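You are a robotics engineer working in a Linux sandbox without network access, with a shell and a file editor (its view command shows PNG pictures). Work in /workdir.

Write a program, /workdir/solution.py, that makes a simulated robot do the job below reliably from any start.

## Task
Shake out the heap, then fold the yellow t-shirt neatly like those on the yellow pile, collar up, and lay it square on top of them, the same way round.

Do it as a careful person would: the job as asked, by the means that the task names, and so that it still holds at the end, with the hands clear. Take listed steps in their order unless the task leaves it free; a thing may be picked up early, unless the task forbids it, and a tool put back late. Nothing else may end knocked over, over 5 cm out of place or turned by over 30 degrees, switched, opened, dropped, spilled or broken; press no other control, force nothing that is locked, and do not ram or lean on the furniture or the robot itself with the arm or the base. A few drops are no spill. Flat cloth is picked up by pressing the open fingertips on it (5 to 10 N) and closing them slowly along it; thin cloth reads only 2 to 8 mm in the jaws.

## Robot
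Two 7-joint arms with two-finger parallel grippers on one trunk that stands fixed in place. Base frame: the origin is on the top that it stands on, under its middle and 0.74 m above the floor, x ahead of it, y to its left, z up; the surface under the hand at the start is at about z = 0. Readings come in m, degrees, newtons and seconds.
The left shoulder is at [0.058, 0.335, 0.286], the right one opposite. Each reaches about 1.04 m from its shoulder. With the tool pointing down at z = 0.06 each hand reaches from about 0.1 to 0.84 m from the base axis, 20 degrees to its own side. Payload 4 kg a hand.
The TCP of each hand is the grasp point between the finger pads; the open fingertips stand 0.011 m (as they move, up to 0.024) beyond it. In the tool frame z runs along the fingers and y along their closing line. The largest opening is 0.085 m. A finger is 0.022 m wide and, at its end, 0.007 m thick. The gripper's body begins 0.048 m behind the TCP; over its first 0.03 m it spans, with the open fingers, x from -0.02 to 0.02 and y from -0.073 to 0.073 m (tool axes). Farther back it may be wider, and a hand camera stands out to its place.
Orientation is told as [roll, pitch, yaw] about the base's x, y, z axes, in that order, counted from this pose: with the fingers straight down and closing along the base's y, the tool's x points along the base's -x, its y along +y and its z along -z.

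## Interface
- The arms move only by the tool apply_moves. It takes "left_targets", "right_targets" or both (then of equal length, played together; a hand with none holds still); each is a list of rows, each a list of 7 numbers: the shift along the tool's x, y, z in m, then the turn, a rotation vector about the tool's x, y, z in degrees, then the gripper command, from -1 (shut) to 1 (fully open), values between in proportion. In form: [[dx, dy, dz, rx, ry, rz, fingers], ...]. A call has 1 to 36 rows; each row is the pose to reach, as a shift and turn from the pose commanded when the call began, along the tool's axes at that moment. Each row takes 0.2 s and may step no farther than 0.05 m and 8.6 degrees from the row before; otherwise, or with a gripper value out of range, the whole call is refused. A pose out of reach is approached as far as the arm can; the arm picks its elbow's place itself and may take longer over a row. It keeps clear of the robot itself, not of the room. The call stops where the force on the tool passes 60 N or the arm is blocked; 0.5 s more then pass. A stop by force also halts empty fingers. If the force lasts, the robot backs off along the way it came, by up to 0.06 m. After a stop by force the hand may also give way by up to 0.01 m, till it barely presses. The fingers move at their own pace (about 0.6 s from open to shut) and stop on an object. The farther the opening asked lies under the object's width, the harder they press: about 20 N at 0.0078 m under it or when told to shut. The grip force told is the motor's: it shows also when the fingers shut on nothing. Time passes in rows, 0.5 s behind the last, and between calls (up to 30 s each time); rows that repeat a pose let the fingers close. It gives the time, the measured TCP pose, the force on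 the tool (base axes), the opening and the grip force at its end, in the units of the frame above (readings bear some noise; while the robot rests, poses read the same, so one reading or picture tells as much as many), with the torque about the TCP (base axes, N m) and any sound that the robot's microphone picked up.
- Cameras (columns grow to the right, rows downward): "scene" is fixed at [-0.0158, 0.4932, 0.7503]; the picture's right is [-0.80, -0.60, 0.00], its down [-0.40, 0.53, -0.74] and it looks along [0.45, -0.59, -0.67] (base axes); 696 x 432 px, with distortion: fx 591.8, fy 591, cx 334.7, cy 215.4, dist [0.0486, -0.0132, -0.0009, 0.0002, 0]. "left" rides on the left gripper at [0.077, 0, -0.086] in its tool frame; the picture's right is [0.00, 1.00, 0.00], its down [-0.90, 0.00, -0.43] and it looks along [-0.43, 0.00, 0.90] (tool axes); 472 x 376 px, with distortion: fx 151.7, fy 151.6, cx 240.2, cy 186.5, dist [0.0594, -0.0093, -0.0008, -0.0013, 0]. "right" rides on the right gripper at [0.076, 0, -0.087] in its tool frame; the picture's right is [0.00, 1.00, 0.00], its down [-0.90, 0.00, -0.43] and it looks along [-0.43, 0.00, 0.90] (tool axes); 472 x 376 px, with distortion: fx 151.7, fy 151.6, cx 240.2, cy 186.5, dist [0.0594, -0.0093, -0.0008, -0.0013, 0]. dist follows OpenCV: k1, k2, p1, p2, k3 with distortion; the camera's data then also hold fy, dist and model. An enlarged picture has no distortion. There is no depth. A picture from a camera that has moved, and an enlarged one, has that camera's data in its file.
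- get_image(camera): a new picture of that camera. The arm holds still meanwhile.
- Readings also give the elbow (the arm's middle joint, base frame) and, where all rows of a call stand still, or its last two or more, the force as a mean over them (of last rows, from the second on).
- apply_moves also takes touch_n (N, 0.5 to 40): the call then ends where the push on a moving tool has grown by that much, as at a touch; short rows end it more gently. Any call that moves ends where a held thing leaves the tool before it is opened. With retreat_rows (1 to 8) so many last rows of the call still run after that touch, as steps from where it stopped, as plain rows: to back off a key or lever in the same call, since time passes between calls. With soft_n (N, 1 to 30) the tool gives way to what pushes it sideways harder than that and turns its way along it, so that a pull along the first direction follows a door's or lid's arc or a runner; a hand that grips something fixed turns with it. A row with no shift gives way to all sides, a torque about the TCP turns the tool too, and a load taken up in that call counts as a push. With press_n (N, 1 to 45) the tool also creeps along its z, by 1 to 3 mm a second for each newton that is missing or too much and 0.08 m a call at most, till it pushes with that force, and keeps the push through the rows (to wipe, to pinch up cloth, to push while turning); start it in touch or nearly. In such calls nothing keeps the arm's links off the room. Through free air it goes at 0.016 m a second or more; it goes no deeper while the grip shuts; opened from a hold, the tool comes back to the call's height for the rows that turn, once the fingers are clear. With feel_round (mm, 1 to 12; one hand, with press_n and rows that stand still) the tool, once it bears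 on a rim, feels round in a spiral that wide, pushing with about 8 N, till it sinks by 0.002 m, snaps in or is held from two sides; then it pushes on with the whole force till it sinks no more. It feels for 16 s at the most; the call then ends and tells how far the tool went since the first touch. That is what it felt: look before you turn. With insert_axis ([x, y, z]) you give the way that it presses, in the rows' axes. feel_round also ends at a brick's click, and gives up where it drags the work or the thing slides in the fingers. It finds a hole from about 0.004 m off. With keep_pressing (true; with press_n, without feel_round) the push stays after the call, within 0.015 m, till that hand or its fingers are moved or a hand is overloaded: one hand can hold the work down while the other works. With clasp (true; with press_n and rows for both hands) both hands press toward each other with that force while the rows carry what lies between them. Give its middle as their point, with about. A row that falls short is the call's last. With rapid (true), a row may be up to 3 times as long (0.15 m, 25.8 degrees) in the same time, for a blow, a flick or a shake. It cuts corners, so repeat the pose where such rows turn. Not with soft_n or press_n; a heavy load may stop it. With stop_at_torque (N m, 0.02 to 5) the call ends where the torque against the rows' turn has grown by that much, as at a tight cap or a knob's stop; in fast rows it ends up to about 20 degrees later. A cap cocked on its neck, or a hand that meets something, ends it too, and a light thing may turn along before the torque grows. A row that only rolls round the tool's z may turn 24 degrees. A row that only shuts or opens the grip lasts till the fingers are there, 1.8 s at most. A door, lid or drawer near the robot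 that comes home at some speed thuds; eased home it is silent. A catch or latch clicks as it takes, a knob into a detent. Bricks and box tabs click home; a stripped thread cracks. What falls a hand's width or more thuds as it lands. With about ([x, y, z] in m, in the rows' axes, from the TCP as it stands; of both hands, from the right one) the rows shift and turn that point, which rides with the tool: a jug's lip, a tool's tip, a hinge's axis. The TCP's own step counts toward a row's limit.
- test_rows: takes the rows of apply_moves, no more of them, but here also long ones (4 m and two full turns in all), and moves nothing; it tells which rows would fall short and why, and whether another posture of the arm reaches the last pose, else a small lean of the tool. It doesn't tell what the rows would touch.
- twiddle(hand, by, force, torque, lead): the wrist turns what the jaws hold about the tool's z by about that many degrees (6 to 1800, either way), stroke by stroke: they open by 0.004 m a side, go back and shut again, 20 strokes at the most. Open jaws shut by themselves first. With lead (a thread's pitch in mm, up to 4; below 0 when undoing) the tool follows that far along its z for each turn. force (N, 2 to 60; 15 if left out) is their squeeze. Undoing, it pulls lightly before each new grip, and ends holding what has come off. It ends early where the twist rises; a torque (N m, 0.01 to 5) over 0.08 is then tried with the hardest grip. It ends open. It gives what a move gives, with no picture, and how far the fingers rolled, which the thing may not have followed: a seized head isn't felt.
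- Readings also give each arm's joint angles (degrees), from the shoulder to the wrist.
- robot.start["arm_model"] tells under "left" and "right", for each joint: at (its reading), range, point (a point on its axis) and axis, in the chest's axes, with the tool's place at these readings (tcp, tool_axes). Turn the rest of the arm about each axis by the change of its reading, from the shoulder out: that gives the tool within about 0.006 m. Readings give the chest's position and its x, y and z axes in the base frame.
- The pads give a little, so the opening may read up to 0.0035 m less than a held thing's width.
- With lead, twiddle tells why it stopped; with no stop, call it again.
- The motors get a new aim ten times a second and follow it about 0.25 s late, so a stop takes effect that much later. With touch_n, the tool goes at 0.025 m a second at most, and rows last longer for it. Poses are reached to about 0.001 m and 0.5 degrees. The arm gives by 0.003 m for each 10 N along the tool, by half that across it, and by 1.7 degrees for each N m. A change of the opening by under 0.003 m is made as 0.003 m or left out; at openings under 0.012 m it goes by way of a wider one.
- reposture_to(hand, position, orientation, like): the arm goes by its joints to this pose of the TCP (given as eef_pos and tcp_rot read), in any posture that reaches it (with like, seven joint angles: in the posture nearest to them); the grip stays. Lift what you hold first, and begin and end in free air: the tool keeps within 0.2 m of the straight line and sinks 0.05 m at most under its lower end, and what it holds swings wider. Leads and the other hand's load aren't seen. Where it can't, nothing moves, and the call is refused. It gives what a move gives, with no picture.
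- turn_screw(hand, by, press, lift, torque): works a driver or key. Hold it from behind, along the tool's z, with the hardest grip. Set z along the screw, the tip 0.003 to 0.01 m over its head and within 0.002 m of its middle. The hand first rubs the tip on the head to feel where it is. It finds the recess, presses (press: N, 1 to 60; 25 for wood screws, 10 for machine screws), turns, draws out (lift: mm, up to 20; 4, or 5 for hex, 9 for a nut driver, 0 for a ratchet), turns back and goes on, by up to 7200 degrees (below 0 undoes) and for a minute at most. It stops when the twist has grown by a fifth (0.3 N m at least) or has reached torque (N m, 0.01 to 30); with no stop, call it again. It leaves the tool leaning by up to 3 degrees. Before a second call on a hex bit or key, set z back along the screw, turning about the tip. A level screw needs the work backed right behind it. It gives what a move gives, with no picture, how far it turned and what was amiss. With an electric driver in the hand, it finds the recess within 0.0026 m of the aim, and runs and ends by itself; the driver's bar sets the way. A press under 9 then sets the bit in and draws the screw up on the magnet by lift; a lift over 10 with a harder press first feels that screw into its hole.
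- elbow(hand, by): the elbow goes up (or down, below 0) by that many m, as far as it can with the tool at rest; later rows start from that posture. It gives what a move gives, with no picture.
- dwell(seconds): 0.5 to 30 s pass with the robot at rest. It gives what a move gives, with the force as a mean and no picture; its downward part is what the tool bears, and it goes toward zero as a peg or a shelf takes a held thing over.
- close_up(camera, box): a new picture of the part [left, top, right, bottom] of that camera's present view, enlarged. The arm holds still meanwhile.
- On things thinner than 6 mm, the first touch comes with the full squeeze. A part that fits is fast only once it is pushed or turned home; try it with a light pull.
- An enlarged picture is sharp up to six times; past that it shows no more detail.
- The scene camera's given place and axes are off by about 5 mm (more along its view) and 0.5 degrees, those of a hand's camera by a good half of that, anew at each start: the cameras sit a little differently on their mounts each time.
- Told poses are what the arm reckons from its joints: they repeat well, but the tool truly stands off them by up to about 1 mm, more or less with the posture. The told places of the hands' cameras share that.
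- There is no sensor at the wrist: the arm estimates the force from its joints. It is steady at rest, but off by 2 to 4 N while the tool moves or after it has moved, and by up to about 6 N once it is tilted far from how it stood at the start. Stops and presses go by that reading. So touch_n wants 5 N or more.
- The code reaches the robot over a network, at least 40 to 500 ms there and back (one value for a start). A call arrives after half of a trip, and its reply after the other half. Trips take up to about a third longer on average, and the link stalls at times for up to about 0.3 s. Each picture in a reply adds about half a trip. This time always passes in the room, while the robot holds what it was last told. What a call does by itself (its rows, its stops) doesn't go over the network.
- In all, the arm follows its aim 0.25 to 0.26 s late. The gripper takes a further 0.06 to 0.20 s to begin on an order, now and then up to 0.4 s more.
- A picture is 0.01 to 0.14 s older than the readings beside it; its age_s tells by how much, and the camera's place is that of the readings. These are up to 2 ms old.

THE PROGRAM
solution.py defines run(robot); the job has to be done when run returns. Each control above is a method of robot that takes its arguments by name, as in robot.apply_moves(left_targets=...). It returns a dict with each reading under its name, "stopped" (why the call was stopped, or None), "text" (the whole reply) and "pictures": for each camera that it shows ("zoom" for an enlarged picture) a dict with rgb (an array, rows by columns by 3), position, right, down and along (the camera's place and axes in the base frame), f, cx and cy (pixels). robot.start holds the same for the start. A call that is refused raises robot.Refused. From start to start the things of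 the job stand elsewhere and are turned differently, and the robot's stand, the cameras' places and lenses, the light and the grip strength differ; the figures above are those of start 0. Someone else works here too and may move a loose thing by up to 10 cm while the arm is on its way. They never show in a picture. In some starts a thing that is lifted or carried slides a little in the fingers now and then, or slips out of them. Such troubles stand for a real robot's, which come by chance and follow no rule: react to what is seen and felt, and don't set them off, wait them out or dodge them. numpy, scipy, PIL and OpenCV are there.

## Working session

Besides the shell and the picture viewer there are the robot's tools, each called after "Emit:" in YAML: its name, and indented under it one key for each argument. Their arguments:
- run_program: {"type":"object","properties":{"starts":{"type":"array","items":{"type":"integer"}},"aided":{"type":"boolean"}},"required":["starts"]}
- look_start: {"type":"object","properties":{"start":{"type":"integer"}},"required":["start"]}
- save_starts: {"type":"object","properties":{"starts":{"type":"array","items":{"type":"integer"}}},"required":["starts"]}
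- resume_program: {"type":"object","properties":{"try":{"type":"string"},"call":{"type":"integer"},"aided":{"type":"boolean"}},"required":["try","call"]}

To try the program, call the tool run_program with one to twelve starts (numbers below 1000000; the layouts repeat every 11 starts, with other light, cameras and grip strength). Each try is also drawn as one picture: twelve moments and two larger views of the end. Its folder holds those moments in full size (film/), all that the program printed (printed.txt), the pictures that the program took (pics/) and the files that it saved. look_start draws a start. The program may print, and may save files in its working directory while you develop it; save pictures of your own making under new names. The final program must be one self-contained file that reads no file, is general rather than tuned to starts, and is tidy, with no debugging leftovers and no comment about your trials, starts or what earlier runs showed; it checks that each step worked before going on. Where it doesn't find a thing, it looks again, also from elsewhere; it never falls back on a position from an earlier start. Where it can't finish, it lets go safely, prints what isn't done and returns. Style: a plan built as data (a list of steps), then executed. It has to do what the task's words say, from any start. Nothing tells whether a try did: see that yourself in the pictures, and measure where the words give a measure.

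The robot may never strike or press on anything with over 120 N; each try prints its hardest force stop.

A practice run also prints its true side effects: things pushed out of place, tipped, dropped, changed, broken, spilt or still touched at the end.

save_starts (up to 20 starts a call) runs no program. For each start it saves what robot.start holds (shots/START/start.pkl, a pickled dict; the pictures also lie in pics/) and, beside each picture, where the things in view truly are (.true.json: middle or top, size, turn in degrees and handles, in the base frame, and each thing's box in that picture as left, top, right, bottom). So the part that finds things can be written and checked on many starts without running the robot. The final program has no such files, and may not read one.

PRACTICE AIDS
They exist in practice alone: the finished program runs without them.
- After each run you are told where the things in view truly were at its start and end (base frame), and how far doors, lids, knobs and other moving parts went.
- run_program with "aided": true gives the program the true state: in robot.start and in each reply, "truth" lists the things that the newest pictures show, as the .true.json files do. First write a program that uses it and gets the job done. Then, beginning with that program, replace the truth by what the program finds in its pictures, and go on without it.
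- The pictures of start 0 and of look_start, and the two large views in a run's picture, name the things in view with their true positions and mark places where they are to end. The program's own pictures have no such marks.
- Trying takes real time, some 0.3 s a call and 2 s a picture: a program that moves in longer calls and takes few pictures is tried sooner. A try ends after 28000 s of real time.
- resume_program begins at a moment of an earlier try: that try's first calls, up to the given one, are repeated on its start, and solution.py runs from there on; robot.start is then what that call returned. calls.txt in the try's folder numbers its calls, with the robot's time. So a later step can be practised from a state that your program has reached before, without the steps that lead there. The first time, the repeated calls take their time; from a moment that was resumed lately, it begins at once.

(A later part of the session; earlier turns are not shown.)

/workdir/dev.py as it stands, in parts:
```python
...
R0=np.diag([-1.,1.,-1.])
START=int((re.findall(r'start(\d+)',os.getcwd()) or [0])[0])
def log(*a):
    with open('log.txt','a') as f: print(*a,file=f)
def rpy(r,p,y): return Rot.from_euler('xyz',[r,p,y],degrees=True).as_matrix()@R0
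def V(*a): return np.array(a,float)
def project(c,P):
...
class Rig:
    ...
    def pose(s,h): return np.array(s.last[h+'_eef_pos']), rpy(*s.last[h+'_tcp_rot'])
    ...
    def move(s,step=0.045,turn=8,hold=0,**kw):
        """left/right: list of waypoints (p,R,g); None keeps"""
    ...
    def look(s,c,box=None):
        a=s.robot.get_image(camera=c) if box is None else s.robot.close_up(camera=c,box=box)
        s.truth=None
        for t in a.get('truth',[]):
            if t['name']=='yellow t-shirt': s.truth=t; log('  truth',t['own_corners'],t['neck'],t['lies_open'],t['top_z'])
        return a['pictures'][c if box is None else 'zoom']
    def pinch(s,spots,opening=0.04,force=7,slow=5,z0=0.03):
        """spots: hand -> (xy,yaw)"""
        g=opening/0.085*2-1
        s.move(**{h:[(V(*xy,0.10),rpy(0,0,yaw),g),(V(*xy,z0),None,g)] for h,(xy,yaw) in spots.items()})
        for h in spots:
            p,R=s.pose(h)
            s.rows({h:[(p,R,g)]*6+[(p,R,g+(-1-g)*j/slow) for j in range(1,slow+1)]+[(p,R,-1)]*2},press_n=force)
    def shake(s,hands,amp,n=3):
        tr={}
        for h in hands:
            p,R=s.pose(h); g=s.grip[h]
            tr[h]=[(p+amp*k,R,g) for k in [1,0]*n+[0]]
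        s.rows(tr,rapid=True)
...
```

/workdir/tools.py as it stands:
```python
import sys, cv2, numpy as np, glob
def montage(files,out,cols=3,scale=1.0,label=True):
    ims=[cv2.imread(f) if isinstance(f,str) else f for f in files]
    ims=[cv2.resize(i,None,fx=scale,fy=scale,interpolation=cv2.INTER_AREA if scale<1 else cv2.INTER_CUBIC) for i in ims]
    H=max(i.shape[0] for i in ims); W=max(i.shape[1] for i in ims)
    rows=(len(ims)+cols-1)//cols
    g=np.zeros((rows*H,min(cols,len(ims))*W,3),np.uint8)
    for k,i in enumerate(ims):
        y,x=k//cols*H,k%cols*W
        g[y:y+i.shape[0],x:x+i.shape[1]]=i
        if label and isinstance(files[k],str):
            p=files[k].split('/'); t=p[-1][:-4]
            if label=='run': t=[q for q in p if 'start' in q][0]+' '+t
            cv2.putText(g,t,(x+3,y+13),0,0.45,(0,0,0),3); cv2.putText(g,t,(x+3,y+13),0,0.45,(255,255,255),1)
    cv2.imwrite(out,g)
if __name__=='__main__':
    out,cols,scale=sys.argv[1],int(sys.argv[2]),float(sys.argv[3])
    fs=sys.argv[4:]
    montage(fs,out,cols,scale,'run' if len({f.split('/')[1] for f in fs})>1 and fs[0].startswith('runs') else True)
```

View /workdir/tmp/a.png

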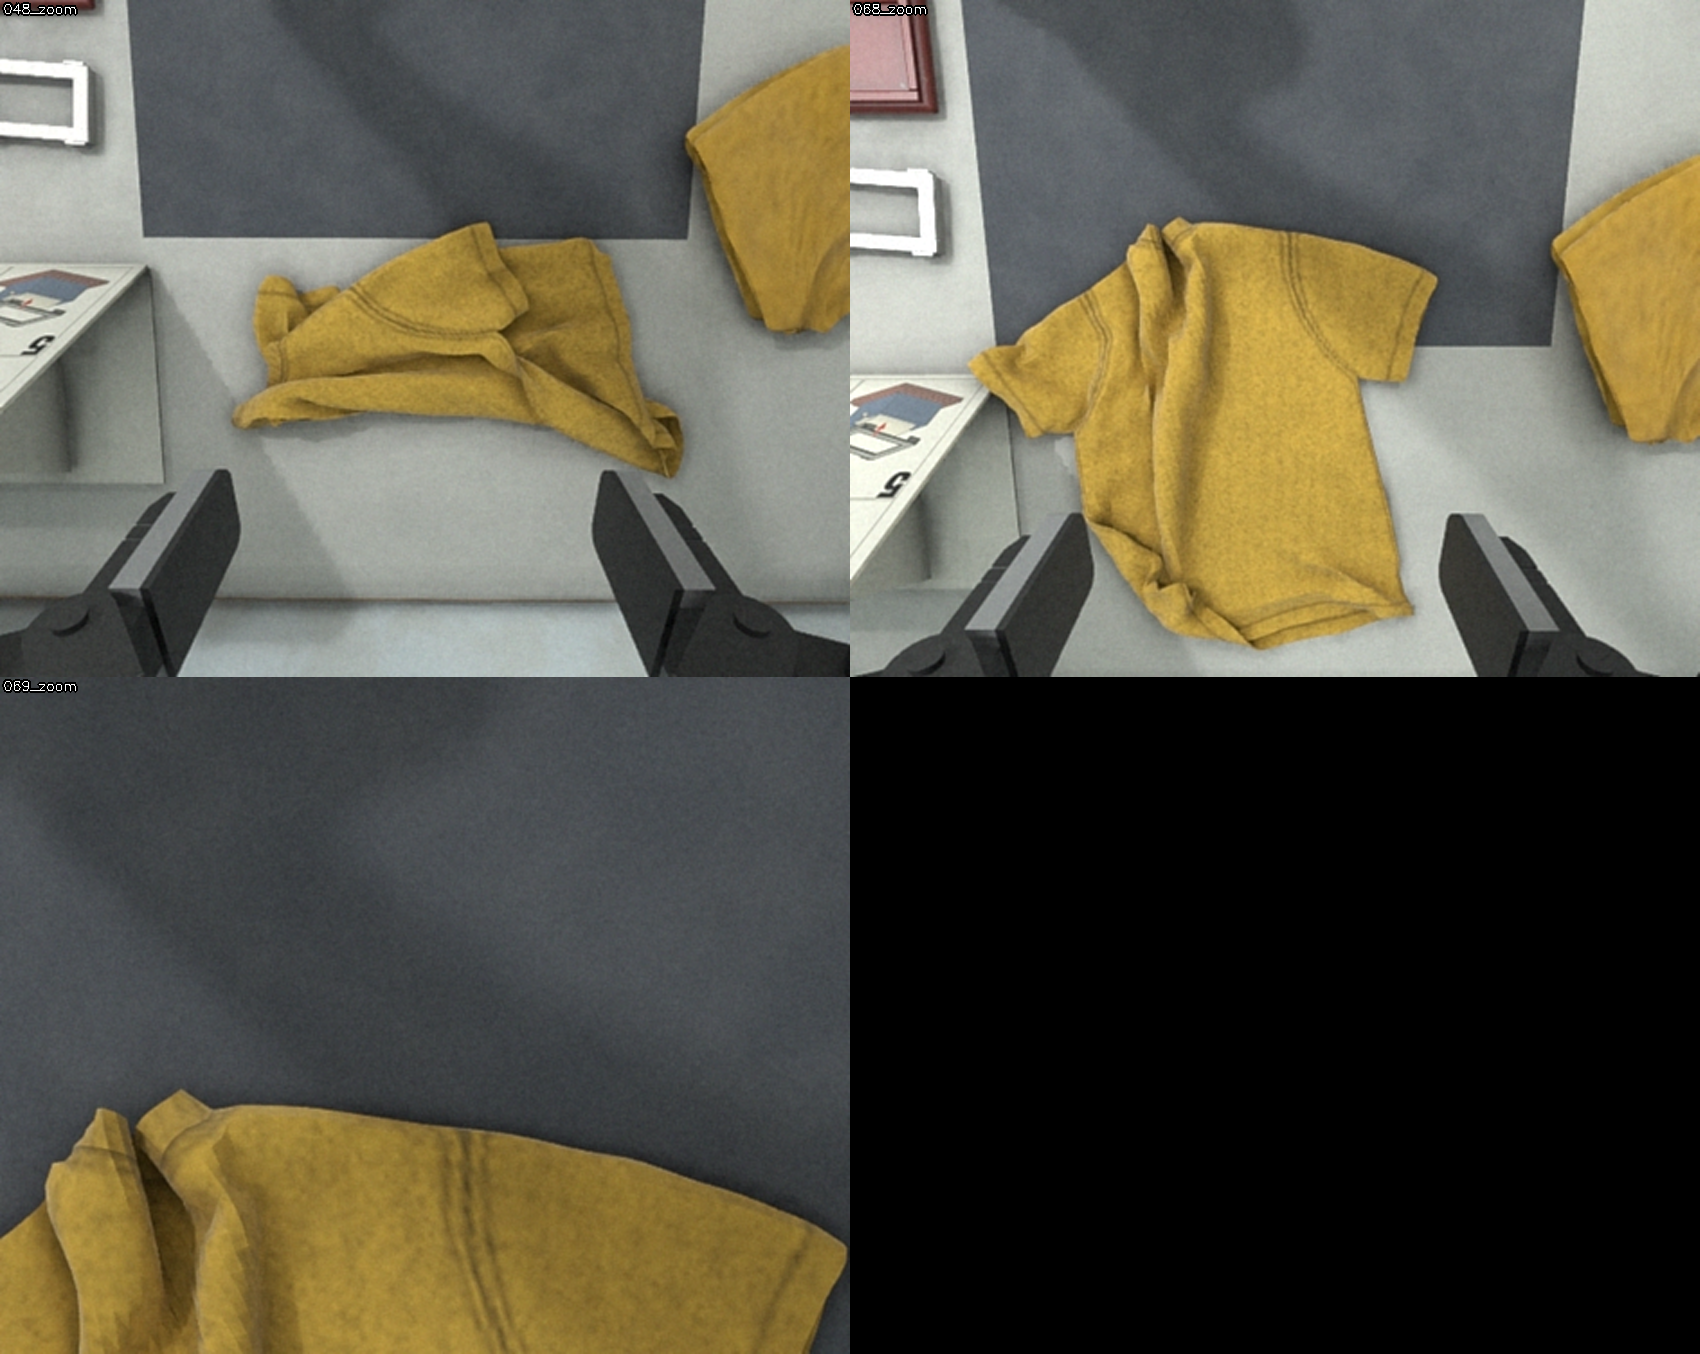

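```bash
cd /workdir; tail -2 runs/006_start7/calls.txt; cat >> dev.py <<'E'
RUN=int((re.findall(r'runs/(\d+)_',os.getcwd()) or [0])[0])
def unit(v): return v/np.linalg.norm(v)
def stretch(r,limit=7,step=0.006):
    for k in range(14):
        a,b=r.pose('left')[0],r.pose('right')[0]; u=unit(a-b)
        r.move(left=(a+u*step,None,-1),right=(b-u*step,None,-1),hold=1)
        f=(V(*r.last['right_wrist_force'])-V(*r.last['left_wrist_force']))@u
        log('span',np.linalg.norm(a-b)+2*step,f)
        if f>limit: break
    return np.linalg.norm(r.pose('left')[0]-r.pose('right')[0])
E
cat > solution.py <<'E'
import sys; sys.path.insert(0,'/workdir')
from dev import *
def run(robot):
    print('T',time.time())
    r=Rig(robot)
    r.look('right')
    Y=-0.04
    def hem(lay):
        a,b=sorted([V(*p[:2]) for p in r.truth['own_corners'][:2]],key=lambda p:-p[1])
        s=np.sign(r.truth['centre'][0]-(a+b)[0]/2)
        r.move(left=(V(*a,0.2),rpy(0,0,-90),0),right=(V(*b,0.2),rpy(0,0,90),0))
        r.pinch({'left':(a+V(s*0.008,-0.008),-90),'right':(b+V(s*0.008,0.008),90)},opening=0.04)
        w=np.linalg.norm(a-b)/2-0.01
        r.move(left=[(V(*a,0.1),None,-1),(V(0.4,Y+w,0.45),None,-1)],right=[(V(*b,0.1),None,-1),(V(0.4,Y-w,0.45),None,-1)])
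        w=stretch(r)/2-0.003
        r.shake(['left','right'],V(0.08,0,-0.03),2)
        r.look('scene')
        way=lambda y:[(V(0.22,y,0.40),None,-1),(V(0.56,y,0.04),None,-1),(V(0.60,y,0.03),None,-1)] if lay>0 else [(V(0.6,y,0.40),None,-1),(V(0.27,y,0.04),None,-1),(V(0.22,y,0.03),None,-1)]
        r.move(left=way(Y+w),right=way(Y-w)); release()
    def release():
        r.move(left=(None,None,0),right=(None,None,0),hold=1)
        a,b=r.pose('left')[0],r.pose('right')[0]
        r.move(left=[(a+V(0,0,0.1),None,1),(V(0.4,0.3,0.3),rpy(0,0,-30),1)],right=[(b+V(0,0,0.1),None,1),(V(0.45,Y,0.32),rpy(0,15,0),1)])
        r.look('right',[110,20,370,240])
    if RUN%2:
        a,b=sorted([V(*p[:2]) for p in r.truth['own_corners'][2:]],key=lambda p:-p[1])
        r.move(left=(V(*a,0.2),rpy(0,0,-90),0),right=(V(0.35,-0.2,0.2),rpy(0,0,0),0))
        r.pinch({'left':(a+V(0.01,-0.012),-90),'right':(b+V(0.0,0.015),0)},opening=0.04)
        r.move(left=[(V(*a,0.1),None,-1),(V(0.35,Y+0.18,0.45),None,-1)],right=[(V(0.35,-0.25,0.1),None,-1),(V(0.35,Y-0.18,0.45),rpy(0,0,90),-1)])
        w=stretch(r)/2-0.005
        r.shake(['left','right'],V(0.08,0,-0.03),2)
        r.look('scene')
        way=lambda y:[(V(0.58,y,0.36),None,-1),(V(0.32,y,0.04),None,-1),(V(0.28,y,0.03),None,-1)]
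        r.move(left=way(Y+w),right=way(Y-w)); release()
        hem(1)
    else:
        hem(1); hem(-1)
    print('T',time.time())
E
```

```text
52 114.4 s close_up
53 114.7 s close_up
```

Emit:
resume_program:
  try: "006_start7"
  call: 53
  aided: true

```text
start 7: the program ran to its end; ended at 183 s after 37 calls; force stops 0; side effects: none; picture: runs/007_start7/film.png
truly, at the start (base frame, m): yellow t-shirt middle [0.243, -0.181, 0.03], its own corners (two of the hem, then the upper outer ends) [[0.262, -0.237, 0.002], [0.196, -0.246, 0.002], [0.163, -0.185, 0.002], [0.27, -0.156, 0.001]], the middle of its top edge [0.191, -0.183, 0.038], 20% lying open; folded yellow t-shirt middle [0.373, 0.265, 0.03], turned -59.0 degrees; folded yellow t-shirt middle [0.364, 0.265, 0.01], turned -62.0 degrees
truly, at the end (base frame, m): yellow t-shirt middle [0.453, -0.056, 0.017], its own corners (two of the hem, then the upper outer ends) [[0.479, 0.102, 0.004], [0.47, -0.135, 0.002], [0.45, -0.247, 0.001], [0.467, 0.149, 0.001]], the middle of its top edge [0.422, -0.072, 0.002], 31% lying open; folded yellow t-shirt middle [0.373, 0.265, 0.03], turned -59.0 degrees; folded yellow t-shirt middle [0.364, 0.265, 0.01], turned -62.0 degrees; steel collar middle [0.298, -0.37, 0.006], turned -94.0 degrees; moistener leaflet middle [0.521, -0.495, 0.133], turned -90.0 degrees; moistener foot middle [0.188, -0.37, 0.008], turned -90.0 degrees
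T 1798211089.4750712
T 1798211414.8284385
```

Emit:
resume_program:
  try: "006_start7"
  call: 53
  aided: true

```text
start 7: the program ran to its end; ended at 200 s after 51 calls; force stops 0; side effects: none; picture: runs/008_start7/film.png
truly, at the start (base frame, m): yellow t-shirt middle [0.243, -0.181, 0.03], its own corners (two of the hem, then the upper outer ends) [[0.262, -0.237, 0.002], [0.196, -0.246, 0.002], [0.163, -0.185, 0.002], [0.27, -0.156, 0.001]], the middle of its top edge [0.191, -0.183, 0.038], 20% lying open; folded yellow t-shirt middle [0.373, 0.265, 0.03], turned -59.0 degrees; folded yellow t-shirt middle [0.364, 0.265, 0.01], turned -62.0 degrees
truly, at the end (base frame, m): yellow t-shirt middle [0.479, -0.106, 0.007], its own corners (two of the hem, then the upper outer ends) [[0.641, 0.066, 0.008], [0.619, -0.145, 0.012], [0.411, -0.297, 0.006], [0.342, 0.06, 0.004]], the middle of its top edge [0.316, -0.149, 0.002], 78% lying open; folded yellow t-shirt middle [0.373, 0.265, 0.03], turned -59.0 degrees; folded yellow t-shirt middle [0.364, 0.265, 0.01], turned -62.0 degrees; moistener leaflet middle [0.553, -0.491, 0.133], turned -98.0 degrees; steel collar middle [0.298, -0.37, 0.006], turned -94.0 degrees
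T 1798211446.6847432
T 1798211529.3237572
```

```bash
cd /workdir; cut -c1-240 runs/007_start7/log.txt | sed 's/real [0-9.]* //; s/None \[\] //' | head -30;  cut -c1-240 runs/008_start7/log.txt | sed 's/real [0-9.]* //; s/None \[\] //' | head -8; python3 tools.py tmp/a.png 3 1 runs/007_start7/pics/*{zoom,scene}.png
```

```text
  truth [[0.641, 0.066, 0.008], [0.619, -0.145, 0.012], [0.409, -0.295, 0.011], [0.342, 0.06, 0.004]] [0.316, -0.149, 0.002] 0.78 0.035
  rows 12 {} t 118.5 [('l', [0.343, 0.0598, 0.1998], 'err', 0.001, [0.8, -0.4, 2.1], 0.0432), ('r', [0.3506, -0.1998, 0.2], 'err', 0.001, [0.4, 0.3, 0.3], 0.0422)]
  rows 6 {} t 120.6 [('l', [0.3524, 0.0485, 0.0296], 'err', 0.001, [0.1, -0.4, 1.2], 0.0401), ('r', [0.41, -0.2796, 0.0301], 'err', 0.001, [-2.0, 0.3, 0.3], 0.0391)]
  rows 13 {'press_n': 7} t 124.5 [('l', [0.3531, 0.0479, 0.0264], 'err', 0.003, [1.4, -1.6, 7.5], 0.0037)]
  rows 13 {'press_n': 7} t 130.6 [('r', [0.4114, -0.2781, 0.0265], 'err', 0.004, [0.6, -0.7, 6.5], 0.0041)]
  rows 15 {} t 134.7 [('l', [0.3483, 0.1289, 0.3971], 'err', 0.054, [1.6, -1.8, 0.6], 0.0037), ('r', [0.3501, -0.224, 0.4044], 'err', 0.046, [-1.6, 0.1, 0.2], 0.0041)]
  rows 2 {} t 136.5 [('l', [0.3474, 0.136, 0.3969], 'err', 0.001, [1.0, -3.5, 0.6], 0.0037), ('r', [0.3496, -0.229, 0.4034], 'err', 0.002, [-1.5, 0.3, 1.0], 0.0041)]
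span 0.36498008442403657 3.8036140259605373
  rows 2 {} t 137.4 [('l', [0.347, 0.1417, 0.3966], 'err', 0.001, [0.6, -2.8, 0.6], 0.0037), ('r', [0.3496, -0.2291, 0.4033], 'err', 0.006, [-1.2, 0.4, 1.0], 0.0041)]
span 0.37706450115013923 3.203159979444509
  rows 2 {} t 138.7 [('l', [0.3463, 0.1471, 0.3964], 'err', 0.001, [1.9, -2.8, 0.5], 0.0037), ('r', [0.3479, -0.2345, 0.4029], 'err', 0.002, [-0.2, 0.5, 0.1], 0.0041)]
span 0.38286964017023556 3.3213287543153753
  rows 2 {} t 139.6 [('l', [0.3463, 0.147, 0.3964], 'err', 0.006, [2.0, -2.9, 0.6], 0.0037), ('r', [0.3479, -0.2344, 0.4029], 'err', 0.006, [-0.6, 0.6, 0.2], 0.0041)]
span 0.3936587087962228 3.517173770864272
  rows 2 {} t 140.8 [('l', [0.3456, 0.1526, 0.3957], 'err', 0.001, [1.4, -3.3, 0.0], 0.0037), ('r', [0.3471, -0.2405, 0.4013], 'err', 0.002, [-1.5, 0.4, 0.4], 0.0041)]
span 0.3934587395774279 3.7047781407906286
  rows 2 {} t 141.9 [('l', [0.345, 0.1589, 0.3946], 'err', 0.001, [1.6, -2.8, -1.1], 0.0037), ('r', [0.3471, -0.2404, 0.4012], 'err', 0.006, [-1.3, 0.8, 0.9], 0.0041)]
span 0.405142747612111 3.582184864286216
  rows 2 {} t 143.2 [('l', [0.3449, 0.1643, 0.3942], 'err', 0.001, [1.0, -4.1, 1.1], 0.0037), ('r', [0.3465, -0.2455, 0.4002], 'err', 0.002, [-0.7, 1.1, -0.7], 0.0041)]
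span 0.4113600631009566 5.237904821422263
  rows 2 {} t 144.1 [('l', [0.3449, 0.1643, 0.3943], 'err', 0.006, [1.0, -4.0, 1.1], 0.0037), ('r', [0.3465, -0.2455, 0.4002], 'err', 0.006, [-0.8, 1.1, -0.9], 0.0041)]
span 0.4218470446398266 5.135720819579777
  rows 2 {} t 145.2 [('l', [0.3438, 0.17, 0.3932], 'err', 0.002, [0.3, -3.5, 0.6], 0.0037), ('r', [0.3449, -0.25, 0.3992], 'err', 0.002, [-1.4, 2.0, -0.3], 0.0041)]
span 0.4218455928761465 5.518980902360332
  rows 2 {} t 146.1 [('l', [0.3432, 0.1752, 0.3929], 'err', 0.001, [-0.2, -4.3, 0.6], 0.0037), ('r', [0.3448, -0.2498, 0.3993], 'err', 0.006, [-1.2, 2.6, -0.1], 0.0041)]
span 0.43204429528324756 6.911890085406884
  rows 2 {} t 147.0 [('l', [0.3431, 0.1749, 0.3931], 'err', 0.006, [-0.2, -4.7, 0.3], 0.0037), ('r', [0.3441, -0.255, 0.3982], 'err', 0.002, [-0.7, 3.0, 1.0], 0.0041)]
span 0.43705119691632444 7.690414763479657
  rows 5 {'rapid': True} t 147.9 [('l', [0.3468, 0.1754, 0.3908], 'err', 0.004, [0.2, -4.8, 2.3], 0.0037), ('r', [0.3439, -0.255, 0.3984], 'err', 0.0, [-0.2, 2.8, 1.3], 0.0041)]
  truth [[0.353, 0.094, 0.096], [0.36, -0.165, 0.116], [0.344, -0.262, 0.372], [0.346, 0.185, 0.368]] [0.314, -0.055, 0.33] 0.18 0.397
  truth [[0.641, 0.066, 0.008], [0.619, -0.145, 0.012], [0.409, -0.295, 0.011], [0.342, 0.06, 0.004]] [0.316, -0.149, 0.002] 0.78 0.035
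  rows 12 {} t 119.3 [('l', [0.5781, 0.1429, 0.2334], 'err', 0.105, [0.0, -0.6, 1.0], 0.0422), ('r', [0.5615, -0.1159, 0.2392], 'err', 0.075, [0.0, 0.2, 0.7], 0.0422)]
  rows 6 {} t 120.7 [('l', [0.5781, 0.1415, 0.2301], 'err', 0.224, [-0.9, -1.4, 1.1], 0.0391), ('r', [0.5615, -0.1158, 0.236], 'err', 0.213, [-1.0, -0.7, 0.7], 0.0391)]
  rows 13 {'press_n': 7} t 124.2 [('l', [0.5783, 0.1422, 0.216], 'err', 0.014, [0.3, -1.6, 2.6], 0.0)]
  rows 13 {'press_n': 7} t 127.7 [('r', [0.5596, -0.1174, 0.2094], 'err', 0.027, [-0.6, -0.4, -0.1], 0.0)]
  rows 14 {} t 128.9 [('l', [0.5921, 0.1222, 0.1865], 'err', 0.333, [0.4, -0.3, 0.2], 0.0), ('r', [0.5779, -0.1262, 0.1728], 'err', 0.33, [-0.9, -0.4, 0.2], 0.0)]
  rows 2 {} t 130.0 [('l', [0.5926, 0.129, 0.1865], 'err', 0.001, [0.2, -1.4, 1.0], 0.0), ('r', [0.5772, -0.133, 0.1717], 'err', 0.001, [-0.9, -0.4, -0.7], 0.0)]
span 0.2611824432017633 0.8407093104483918
```

View /workdir/tmp/a.png

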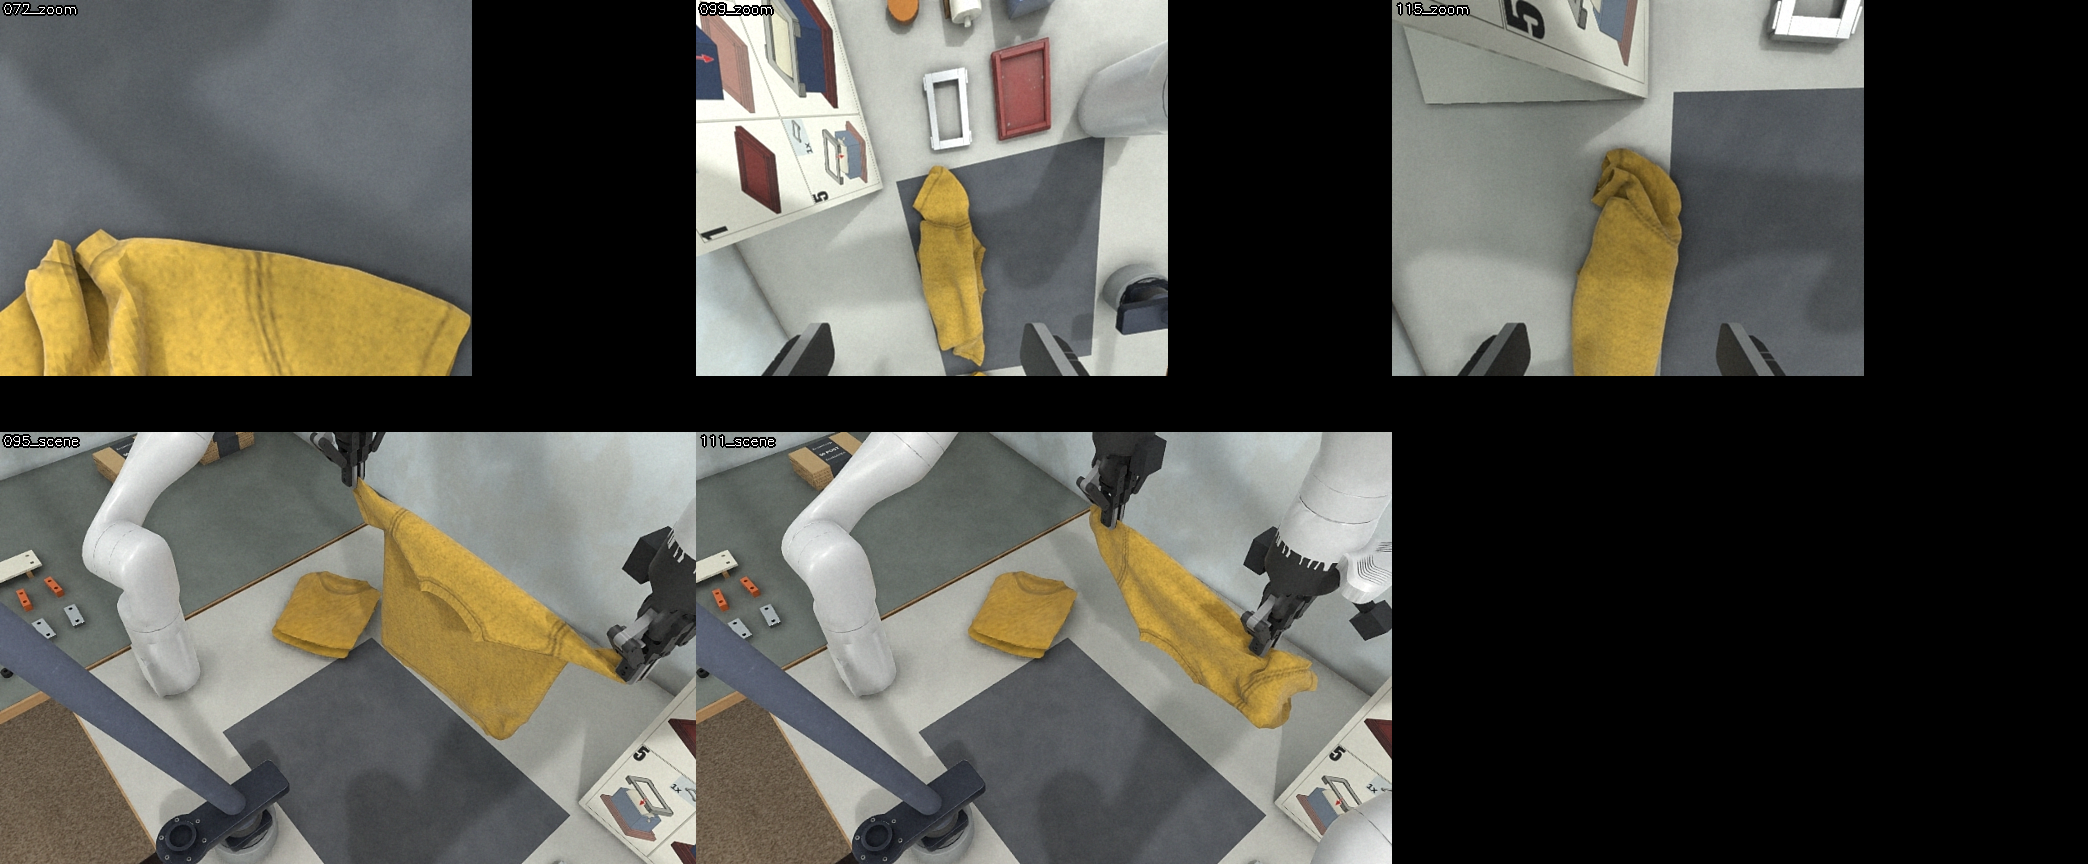

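```bash
cd /workdir
cat > solution.py <<'E'
import sys; sys.path.insert(0,'/workdir')
from dev import *
def run(robot):
    r=Rig(robot)
    def test(name,**goals):
        args={}
        for h,(p,R) in goals.items():
            p0,Ra=r.pose(h)
            args[h+'_targets']=[[float(v) for v in (*(Ra.T@(p-p0)),*np.degrees(Rot.from_matrix(Ra.T@R).as_rotvec()),-1)]]
        a=robot.test_rows(**args); log(name,{k:v for k,v in a.items() if k not in('truth','pictures')})
    J=lambda:log(r.last['left_joint angles'],r.last['right_joint angles'],r.last['left_elbow'],r.last['right_elbow'],r.last['left_tcp_rot'],r.last['right_tcp_rot'])
    Y=-0.04
    r.move(left=(V(0.45,0.3,0.3),rpy(0,0,0),1),right=(V(0.45,-0.06,0.32),rpy(0,15,0),1)); J()
    test('as008',left=(V(0.641,0.066,0.2),rpy(0,0,-90)),right=(V(0.619,-0.145,0.2),rpy(0,0,90)))
    r.move(left=(V(0.45,0.2,0.2),rpy(0,0,0),-1),right=(V(0.45,-0.2,0.2),rpy(0,0,0),-1)); J()
    for yl,yr in [(0,0),(-90,90),(90,-90)]:
        r.move(left=(V(0.45,0.2,0.2),rpy(0,0,yl),-1),right=(V(0.45,-0.2,0.2),rpy(0,0,yr),-1)); J()
        for d in (0.24,0.2,0.16,0.12):
            test(f'{yl} {d}',left=(V(0.45,d/2,0.2),rpy(0,0,yl)),right=(V(0.45,-d/2,0.2),rpy(0,0,yr)))
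        r.move(left=(V(0.45,0.04,0.2),None,-1),right=(V(0.45,-0.04,0.2),None,-1),step=0.02); J()
        r.look('scene')
        r.move(left=(V(0.45,0.2,0.2),None,-1),right=(V(0.45,-0.2,0.2),None,-1))
        test('far',left=(V(0.7,0.2,0.4),rpy(0,0,yl)),right=(V(0.7,-0.2,0.4),rpy(0,0,yr)))
        test('near',left=(V(0.1,0.1,0.1),rpy(0,0,yl)),right=(V(0.1,-0.1,0.1),rpy(0,0,yr)))
        test('high',left=(V(0.35,0.2,0.6),rpy(0,0,yl)),right=(V(0.35,-0.2,0.6),rpy(0,0,yr)))
        r.move(left=(None,rpy(0,0,0),-1),right=(None,rpy(0,0,0),-1))
E
```

```text
(no output)
```

Emit:
run_program:
  starts: [7]

```text
start 7: the program ran to its end; ended at 41 s after 39 calls; force stops 0; side effects: none; picture: runs/009_start7/film.png
truly, at the start (base frame, m): yellow t-shirt middle [0.243, -0.181, 0.03], its own corners (two of the hem, then the upper outer ends) [[0.262, -0.237, 0.002], [0.196, -0.246, 0.002], [0.163, -0.185, 0.002], [0.27, -0.156, 0.001]], the middle of its top edge [0.191, -0.183, 0.038], 20% lying open; folded yellow t-shirt middle [0.373, 0.265, 0.03], turned -59.0 degrees; folded yellow t-shirt middle [0.364, 0.265, 0.01], turned -62.0 degrees
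truly, at the end (base frame, m): yellow t-shirt middle [0.243, -0.181, 0.03], its own corners (two of the hem, then the upper outer ends) [[0.262, -0.237, 0.002], [0.196, -0.246, 0.002], [0.163, -0.185, 0.002], [0.27, -0.156, 0.001]], the middle of its top edge [0.191, -0.183, 0.038], 20% lying open; folded yellow t-shirt middle [0.373, 0.265, 0.03], turned -59.0 degrees; folded yellow t-shirt middle [0.364, 0.265, 0.01], turned -62.0 degrees; steel collar middle [0.298, -0.37, 0.006], turned -94.0 degrees; moistener leaflet middle [0.521, -0.495, 0.133], turned -90.0 degrees; felt wick middle [0.333, -0.5, 0.009], turned -90.0 degrees; white roller middle [0.256, -0.5, 0.022], turned 1.0 degrees; roller chock middle [0.258, -0.5, 0.006], turned -90.0 degrees
```

```bash
cd /workdir; cut -c1-520 runs/009_start7/log.txt | sed 's/real [0-9.]* //; s/None \[\] //'; python3 tools.py tmp/a.png 3 0.8 runs/009_start7/pics/0[0-9][1-9]*scene.png runs/009_start7/pics/0[1-9]0*scene.png 2>/dev/null || python3 tools.py tmp/a.png 2 0.9 runs/009_start7/pics/*scene.png
```

```text
  rows 3 {} t 2.0 [('l', [0.4499, 0.3001, 0.3], 'err', 0.0, [-1.7, -2.8, 2.1], 0.0853), ('r', [0.4501, -0.0598, 0.3194], 'err', 0.001, [-0.9, -0.4, 0.3], 0.0853)]
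[-20.0, 14.7, -31.2, 93.1, 7.9, 74.3, 167.7] [21.5, 33.9, -16.4, 60.7, 0.2, 98.6, 144.0] [0.155, 0.371, 0.694] [0.2789, -0.25, 0.6361] [0.0, 0.0, -0.1] [0.2, 14.9, 0.2]
as008 {'stopped': None, 'text': 'left hand would fall short: row 1 (row 1: joint 6, 7 at its end (1 is at the shoulder); short by 0.104 m and 30.0 degrees; another posture of the arm reaches the last pose)\nright hand would fall short: row 1 (row 1: joint 6, 7 at its end (1 is at the shoulder); short by 0.075 m and 31.0 degrees; another posture of the arm reaches the last pose)', 'left hand would fall short': 'row 1 (row 1: joint 6, 7 at its end (1 is at the shoulder); short by 0.104 m and 30.0 degrees; another pos
  rows 5 {} t 4.6 [('l', [0.4505, 0.2013, 0.2007], 'err', 0.002, [1.2, -3.3, 1.7], 0.0), ('r', [0.4499, -0.1998, 0.2014], 'err', 0.001, [-0.2, 0.2, -0.1], 0.0)]
[-4.9, 23.9, -31.7, 101.4, 14.4, 58.8, 147.7] [7.6, 21.4, -14.8, 101.6, 6.6, 58.0, 154.9] [0.2261, 0.3501, 0.672] [0.2119, -0.3151, 0.678] [0.0, 0.1, 0.0] [-0.3, 0.1, -0.2]
  rows 1 {} t 6.3 [('l', [0.4506, 0.1998, 0.1996], 'err', 0.001, [0.0, -2.6, 2.3], 0.0), ('r', [0.4493, -0.2008, 0.2003], 'err', 0.001, [-0.5, 0.3, -1.0], 0.0)]
[-4.6, 24.1, -31.7, 101.4, 14.5, 58.7, 147.5] [7.1, 21.2, -14.9, 102.3, 6.4, 57.2, 155.3] [0.227, 0.3499, 0.6711] [0.2099, -0.317, 0.679] [0.0, 0.1, 0.0] [0.0, -0.2, -0.2]
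0 0.24 {'stopped': None, 'text': 'every row is in reach', 'every row is in reach': ''}
0 0.2 {'stopped': None, 'text': 'every row is in reach', 'every row is in reach': ''}
0 0.16 {'stopped': None, 'text': 'every row is in reach', 'every row is in reach': ''}
0 0.12 {'stopped': None, 'text': 'every row is in reach', 'every row is in reach': ''}
  rows 9 {} t 11.7 [('l', [0.4529, 0.0677, 0.1977], 'err', 0.028, [-1.4, 22.2, 0.8], 0.0), ('r', [0.452, -0.0517, 0.1974], 'err', 0.012, [-0.8, -23.0, -0.4], 0.0)]
[12.2, 31.4, -32.1, 90.6, 16.9, 62.5, 131.4] [-0.6, 44.0, -64.0, 88.5, 40.3, 72.4, 110.5] [0.273, 0.29, 0.647] [0.3481, -0.3419, 0.592] [-1.3, 0.2, 0.4] [1.1, -0.1, -0.6]
  rows 4 {} t 14.2 [('l', [0.4477, 0.1865, 0.2049], 'err', 0.015, [0.5, -2.1, 0.6], 0.0), ('r', [0.4489, -0.1878, 0.2052], 'err', 0.013, [-0.8, 0.2, 0.1], 0.0)]
far {'stopped': None, 'text': 'left hand would fall short: row 1 (row 1: joint 6 at its end (1 is at the shoulder); short by 0.045 m and 0.0 degrees; no clear posture reaches the last pose from here; it does with the tool turned by [0.0, -30.0, 0.0] degrees about the base axes)\nright hand would fall short: row 1 (row 1: joint 6 at its end (1 is at the shoulder); short by 0.046 m and 0.0 degrees; no clear posture reaches the last pose from here; it does with the tool turned by [21.0, -21.0, 0.0] degrees about the b
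near {'stopped': None, 'text': 'every row is in reach', 'every row is in reach': ''}
high {'stopped': None, 'text': 'left hand would fall short: row 1 (row 1: joint 6 at its end (1 is at the shoulder); short by 0.063 m and 0.0 degrees; no clear posture reaches the last pose from here; it does with the tool turned by [0.0, -15.0, 0.0] degrees about the base axes)\nright hand would fall short: row 1 (row 1: joint 6 at its end (1 is at the shoulder); short by 0.065 m and 0.0 degrees; no clear posture reaches the last pose from here; it does with the tool turned by [11.0, -11.0, 0.0] degrees about the 
  rows 1 {} t 15.7 [('l', [0.4477, 0.1865, 0.2049], 'err', 0.0, [0.5, -2.1, 0.7], 0.0), ('r', [0.4489, -0.1877, 0.2052], 'err', 0.0, [-0.8, 0.1, 0.0], 0.0)]
  rows 12 {} t 19.0 [('l', [0.4491, 0.1991, 0.2], 'err', 0.001, [1.5, -0.2, 0.1], 0.0), ('r', [0.4487, -0.1992, 0.1993], 'err', 0.002, [-1.5, -0.8, -0.5], 0.0)]
[-18.4, 80.7, -120.5, 101.1, 73.2, 117.4, 175.4] [-18.4, 80.7, -120.5, 101.5, 73.3, 117.4, 175.4] [0.4479, 0.4749, 0.3589] [0.4481, -0.475, 0.3588] [0.0, 0.0, -84.8] [-0.2, 0.1, 85.1]
-90 0.24 {'stopped': None, 'text': 'every row is in reach', 'every row is in reach': ''}
-90 0.2 {'stopped': None, 'text': 'every row is in reach', 'every row is in reach': ''}
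-90 0.16 {'stopped': None, 'text': 'every row is in reach', 'every row is in reach': ''}
-90 0.12 {'stopped': None, 'text': 'every row is in reach', 'every row is in reach': ''}
  rows 8 {} t 22.1 [('l', [0.4528, 0.051, 0.1988], 'err', 0.011, [0.8, 25.9, -0.8], 0.0), ('r', [0.4541, -0.0503, 0.2], 'err', 0.011, [-0.2, -26.6, -0.1], 0.0)]
[-3.4, 71.3, -104.4, 88.8, 71.2, 101.8, 174.5] [-3.2, 71.6, -104.9, 88.6, 71.7, 102.3, 174.7] [0.4551, 0.367, 0.4258] [0.4559, -0.3651, 0.424] [-0.1, -2.2, -84.6] [-0.1, -2.3, 84.8]
  rows 4 {} t 23.9 [('l', [0.4469, 0.1894, 0.2075], 'err', 0.013, [-0.8, -3.6, -1.0], 0.0), ('r', [0.4474, -0.1895, 0.2071], 'err', 0.013, [-1.6, -0.6, -0.3], 0.0)]
far {'stopped': None, 'text': 'left hand would fall short: row 1 (row 1: joint 6, 7 at its end (1 is at the shoulder); short by 0.313 m and 5.0 degrees; no clear posture reaches the last pose from here; it does with the tool turned by [0.0, -30.0, 0.0] degrees about the base axes)\nright hand would fall short: row 1 (row 1: joint 6, 7 at its end (1 is at the shoulder); short by 0.312 m and 5.0 degrees; no clear posture reaches the last pose from here; it does with the tool turned by [0.0, -30.0, 0.0] degrees about 
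near {'stopped': None, 'text': 'every row is in reach', 'every row is in reach': ''}
high {'stopped': None, 'text': 'left hand would fall short: row 1 (row 1: joint 6, 7 at its end (1 is at the shoulder); short by 0.337 m and 5.0 degrees; no clear posture reaches the last pose from here; it does with the tool turned by [0.0, -15.0, 0.0] degrees about the base axes)\nright hand would fall short: row 1 (row 1: joint 6, 7 at its end (1 is at the shoulder); short by 0.338 m and 5.0 degrees; no clear posture reaches the last pose from here; it does with the tool turned by [0.0, -15.0, 0.0] degrees about
  rows 11 {} t 27.4 [('l', [0.4476, 0.1891, 0.2071], 'err', 0.001, [1.0, -0.8, 0.9], 0.0), ('r', [0.4473, -0.1895, 0.2067], 'err', 0.0, [-1.1, -0.4, -0.1], 0.0)]
  rows 12 {} t 30.5 [('l', [0.4498, 0.1999, 0.1999], 'err', 0.0, [-0.4, -1.0, 0.9], 0.0), ('r', [0.4503, -0.2, 0.2009], 'err', 0.001, [-1.2, 0.5, -0.2], 0.0)]
[-27.0, 44.4, -78.3, 100.7, 45.3, 74.3, 27.7] [-27.2, 44.7, -78.8, 100.7, 45.6, 74.6, 27.5] [0.3139, 0.471, 0.5909] [0.314, -0.4719, 0.5898] [0.2, 0.0, 90.1] [-0.1, 0.1, -90.1]
90 0.24 {'stopped': None, 'text': 'every row is in reach', 'every row is in reach': ''}
90 0.2 {'stopped': None, 'text': 'every row is in reach', 'every row is in reach': ''}
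90 0.16 {'stopped': None, 'text': 'every row is in reach', 'every row is in reach': ''}
90 0.12 {'stopped': None, 'text': 'every row is in reach', 'every row is in reach': ''}
  rows 9 {} t 35.9 stopped in row 9 (left hand): the arm was blocked (hand on the other arm); the commanded pose is now the measured one ['stops so far: 1', 'stopped in row 9 (left hand): the arm was blocked (hand on the other arm); the commanded pose is now the measured one'] [('l', [0.4521, 0.1063, 0.2038], 'err', 0.066, [0.9, -2.8, 1.7], 0.0), ('r', [0.4475, -0.0827, 0.1942], 'err', 0.043, [0.7, -0.7, 0.0], 0.0)]
[-10.1, 71.5, -107.3, 93.5, 69.9, 104.3, 1.6] [-11.1, 48.3, -75.1, 93.4, 44.8, 72.9, 18.8] [0.4488, 0.413, 0.425] [0.3622, -0.4, 0.5699] [-0.2, 0.8, 89.5] [-1.6, 4.5, -90.6]
  rows 3 {} t 37.5 None ['stops so far: 1'] [('l', [0.4491, 0.2027, 0.2037], 'err', 0.005, [-0.5, -3.5, 1.7], 0.0), ('r', [0.4492, -0.2013, 0.2061], 'err', 0.006, [-0.2, 0.5, 0.5], 0.0)]
far {'stopped': None, 'text': 'left hand would fall short: row 1 (row 1: joint 6 at its end (1 is at the shoulder); short by 0.049 m and 0.0 degrees; no clear posture reaches the last pose from here; it does with the tool turned by [0.0, -30.0, 0.0] degrees about the base axes)\nright hand would fall short: row 1 (row 1: joint 6 at its end (1 is at the shoulder); short by 0.051 m and 0.0 degrees; no clear posture reaches the last pose from here; it does with the tool turned by [21.0, -21.0, 0.0] degrees about the b
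near {'stopped': None, 'text': 'every row is in reach', 'every row is in reach': ''}
high {'stopped': None, 'text': 'left hand would fall short: row 1 (row 1: joint 6 at its end (1 is at the shoulder); short by 0.065 m and 0.0 degrees; no clear posture reaches the last pose from here; it does with the tool turned by [0.0, -15.0, 0.0] degrees about the base axes)\nright hand would fall short: row 1 (row 1: joint 6 at its end (1 is at the shoulder); short by 0.065 m and 0.0 degrees; no clear posture reaches the last pose from here; it does with the tool turned by [11.0, -11.0, 0.0] degrees about the 
  rows 12 {} t 41.2 None ['stops so far: 1'] [('l', [0.4498, 0.2019, 0.2038], 'err', 0.001, [-0.8, -1.5, 1.3], 0.0), ('r', [0.4491, -0.2007, 0.2053], 'err', 0.001, [-0.9, 0.8, 0.0], 0.0)]
```

```bash
cd /workdir
cat > dev2.py <<'E'
import time, pickle, os, re, json
from collections import namedtuple
import numpy as np, cv2
from scipy.spatial.transform import Rotation as Rot
from dev import log, V, unit, project, yellow, rpy, START, RUN, R0
HANDS=('left','right')
BASE={'left':V(0.06,0.33),'right':V(0.06,-0.33)}
def frame(yaw,lean):
    return (Rot.from_rotvec([lean[1],-lean[0],0],degrees=True)*Rot.from_euler('z',yaw,degrees=True)).as_matrix()@R0
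def heading(h,p): 
    d=np.array(p[:2])-BASE[h]; return np.degrees(np.arctan2(d[1],d[0]))
def G(w): return float(np.clip(w/0.0425-1,-1,1))
def P(x=None,y=None,z=None,yaw=None,lean=(None,None),w=None,xy=None):
    if xy is not None: x,y=xy[:2]
    return np.array([x,y,z,yaw,*lean,w],float)
class Rig:
    """state vector: x y z yaw leanx leany opening"""
    def __init__(s,robot):
        s.robot=robot; s.last=robot.start
        s.open={h:s.last[h+'_gripper_width'] if s.last[h+'_gripper_width']>0.025 else 0. for h in HANDS}
    def state(s,h):
        p=V(*s.last[h+'_eef_pos']); R=rpy(*s.last[h+'_tcp_rot']); z=R[:,2]
        lean=z[:2]/max(np.linalg.norm(z[:2]),1e-9)*np.degrees(np.arccos(np.clip(-z[2],-1,1)))
        M=frame(0,lean).T@R; yaw=-np.degrees(np.arctan2(M[1,0],M[0,0]))
        j7=s.last[h+'_joint angles'][6]
        near=heading(h,p-0.31*z)+180+(-j7 if h=='left' else j7)
        return V(*p,near+(yaw-near+180)%360-180,*lean,s.open[h])
    def pos(s,h): return s.state(h)[:3]
    def width(s,h): return s.last[h+'_gripper_width']
    def rows(s,tracks,**kw):
        n=len(next(iter(tracks.values()))); i=0
        while i<n:
            now={h:s.state(h) for h in tracks}
            j=i+1
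            while j<min(n,i+36) and all(abs(tracks[h][j][3]-now[h][3])<150 for h in tracks): j+=1
            args={}
            for h,tr in tracks.items():
                Ra=frame(now[h][3],now[h][4:6])
                args[h+'_targets']=[[float(v) for v in (*(Ra.T@(q[:3]-now[h][:3])),*np.degrees(Rot.from_matrix(Ra.T@frame(q[3],q[4:6])).as_rotvec()),G(q[6]))] for q in tr[i:j]]
                s.open[h]=tr[j-1][6]
            s.last=s.robot.apply_moves(**args,**kw)
            extra=[l for l in s.last['text'].split('\n') if not re.match(r'(time_s|left|right|chest)',l)]
            log('  rows',j-i,kw or '','t',s.last['time_s'],extra or '',*[f"{h[0]} {np.round(s.state(h)[:3],3)} yaw {s.state(h)[3]:.0f} err {np.linalg.norm(s.pos(h)-tracks[h][j-1][:3]):.3f} F{s.last[h+'_wrist_force']} w {s.width(h)} J{[round(v) for v in s.last[h+'_joint angles']]} e{s.last[h+'_elbow'][2]:.2f} |" for h in tracks])
            if s.last['stopped']: break
            i=j
        return s.last
    def move(s,step=0.045,turn=7.5,hold=0,**kw):
        ways={h:kw.pop(h) for h in HANDS if h in kw}
        ways={h:w if isinstance(w,list) else [w] for h,w in ways.items()}
        if kw.get('rapid'): step,turn=step*2.5,turn*2.5
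        cur={h:s.state(h) for h in ways}; tracks={h:[] for h in ways}
        for k in range(len(next(iter(ways.values())))):
            goal={h:np.where(np.isnan(ways[h][k]),cur[h],ways[h][k]) for h in ways}
            n=max([1]+[int(np.ceil(max(np.linalg.norm((goal[h]-cur[h])[:3])/step,np.linalg.norm((goal[h]-cur[h])[3:6])/turn))) for h in ways])
            for h in ways:
                for j in range(1,n+1):
                    q=cur[h]+(goal[h]-cur[h])*j/n; q[6]=goal[h][6]; tracks[h].append(q)
            cur=goal
        for h in ways: tracks[h]+=[tracks[h][-1]]*hold
        return s.rows(tracks,**kw)
    def look(s,c,box=None):
        a=s.robot.get_image(camera=c) if box is None else s.robot.close_up(camera=c,box=box)
        for t in a.get('truth',[]):
            if t['name']=='yellow t-shirt': s.truth=t; log('  truth',t['own_corners'],t['neck'],t['lies_open'],t['top_z'])
        return a['pictures'][c if box is None else 'zoom']
    def pinch(s,spots,opening=0.04,force=7,slow=4,z0=0.03,over=0.10):
        s.move(**{h:[P(xy=xy,z=over,yaw=yaw,lean=(0,0),w=opening),P(z=z0)] for h,(xy,yaw) in spots.items()})
        tr={}
        for h in spots:
            q=s.state(h); tr[h]=[V(*q[:6],w) for w in [opening]*5+[opening*(1-j/slow) for j in range(1,slow+1)]+[0,0]]
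        s.rows(tr,press_n=force)
    def shake(s,hands,amp,n=3):
        s.rows({h:[s.state(h)+V(*amp,0,0,0,0)*k for k in [1,0]*n+[0]] for h in hands},rapid=True)
    def stretch(r,limit=7,step=0.006):
        for k in range(14):
            a,b=r.pos('left'),r.pos('right'); u=unit(a-b)
            r.move(left=P(*(a+u*step)),right=P(*(b-u*step)),hold=1)
            f=(V(*r.last['right_wrist_force'])-V(*r.last['left_wrist_force']))@u
            log('span',round(np.linalg.norm(r.pos('left')-r.pos('right')),3),round(f,1))
            if f>limit: break
        return np.linalg.norm(r.pos('left')-r.pos('right'))
    def release(s,hands,w=0.035,up=0.08):
        s.move(**{h:[P(w=w),P(),P(),P(z=s.pos(h)[2]+up)] for h in hands})
    def overview(s,c,h='right',half=0.27):
        o='left' if h=='right' else 'right'
        s.move(**{h:P(c[0]-0.0,c[1],0.33,180,(20,0),0.085),o:P(0.35,0.36 if o=='left' else -0.3,0.3,180,(0,0),0.085)})
        return s.zoom(h,c,half)
    def zoom(s,h,c,half):
        cam=s.look(h)
        u,v=project(cam,V(*[[c[0]+a*half*0.8,c[1]+b*half,0] for a in(-1,1) for b in(-1,1)]))
        return s.look(h,[int(max(0,u.min())),int(max(0,v.min())),int(min(472,u.max())),int(min(376,v.max()))])
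E
cat > solution.py <<'E'
import sys; sys.path.insert(0,'/workdir')
from dev2 import *
def run(robot):
    r=Rig(robot)
    r.look('right'); log(r.state('left'),r.state('right'))
    Y=-0.05
    r.move(left=P(0.4,0.25,0.3,90,(0,0)),right=P(0.4,-0.1,0.3,270,(0,0)))
    def hem(lay):
        a,b=sorted([V(*p[:2]) for p in r.truth['own_corners'][:2]],key=lambda p:-p[1])
        s=np.sign(r.truth['centre'][0]-(a+b)[0]/2)
        r.move(left=P(xy=a,z=0.2,yaw=180),right=P(xy=b,z=0.2,yaw=180)) if np.linalg.norm(a-b)<0.235 else r.move(left=P(xy=a,z=0.2,yaw=90),right=P(xy=b,z=0.2,yaw=270))
        yl,yr=(135,225) if np.linalg.norm(a-b)<0.235 else (90,270)
        r.pinch({'left':(a+V(s*0.008,-0.008),yl),'right':(b+V(s*0.008,0.008),yr)},opening=0.04)
        w=np.linalg.norm(a-b)/2-0.005
        r.move(left=[P(z=0.1),P(0.4,Y+w,0.44,lean=(25,0))],right=[P(z=0.1),P(0.4,Y-w,0.44,lean=(25,0))])
        w=r.stretch()/2-0.002
        r.shake(HANDS,V(0.08,0,-0.03),2)
        r.look('scene')
        way=lambda y:[P(0.26,y,0.40),P(0.58,y,0.06,lean=(20,0)),P(0.62,y,0.03,lean=(10,0))] if lay>0 else [P(0.6,y,0.40),P(0.3,y,0.06,lean=(0,0)),P(0.24,y,0.03)]
        r.move(left=way(Y+w),right=way(Y-w)); r.release(HANDS)
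        r.overview(V(0.44,Y))
    hem(-1); hem(1)
E
```

```text
(no output)
```

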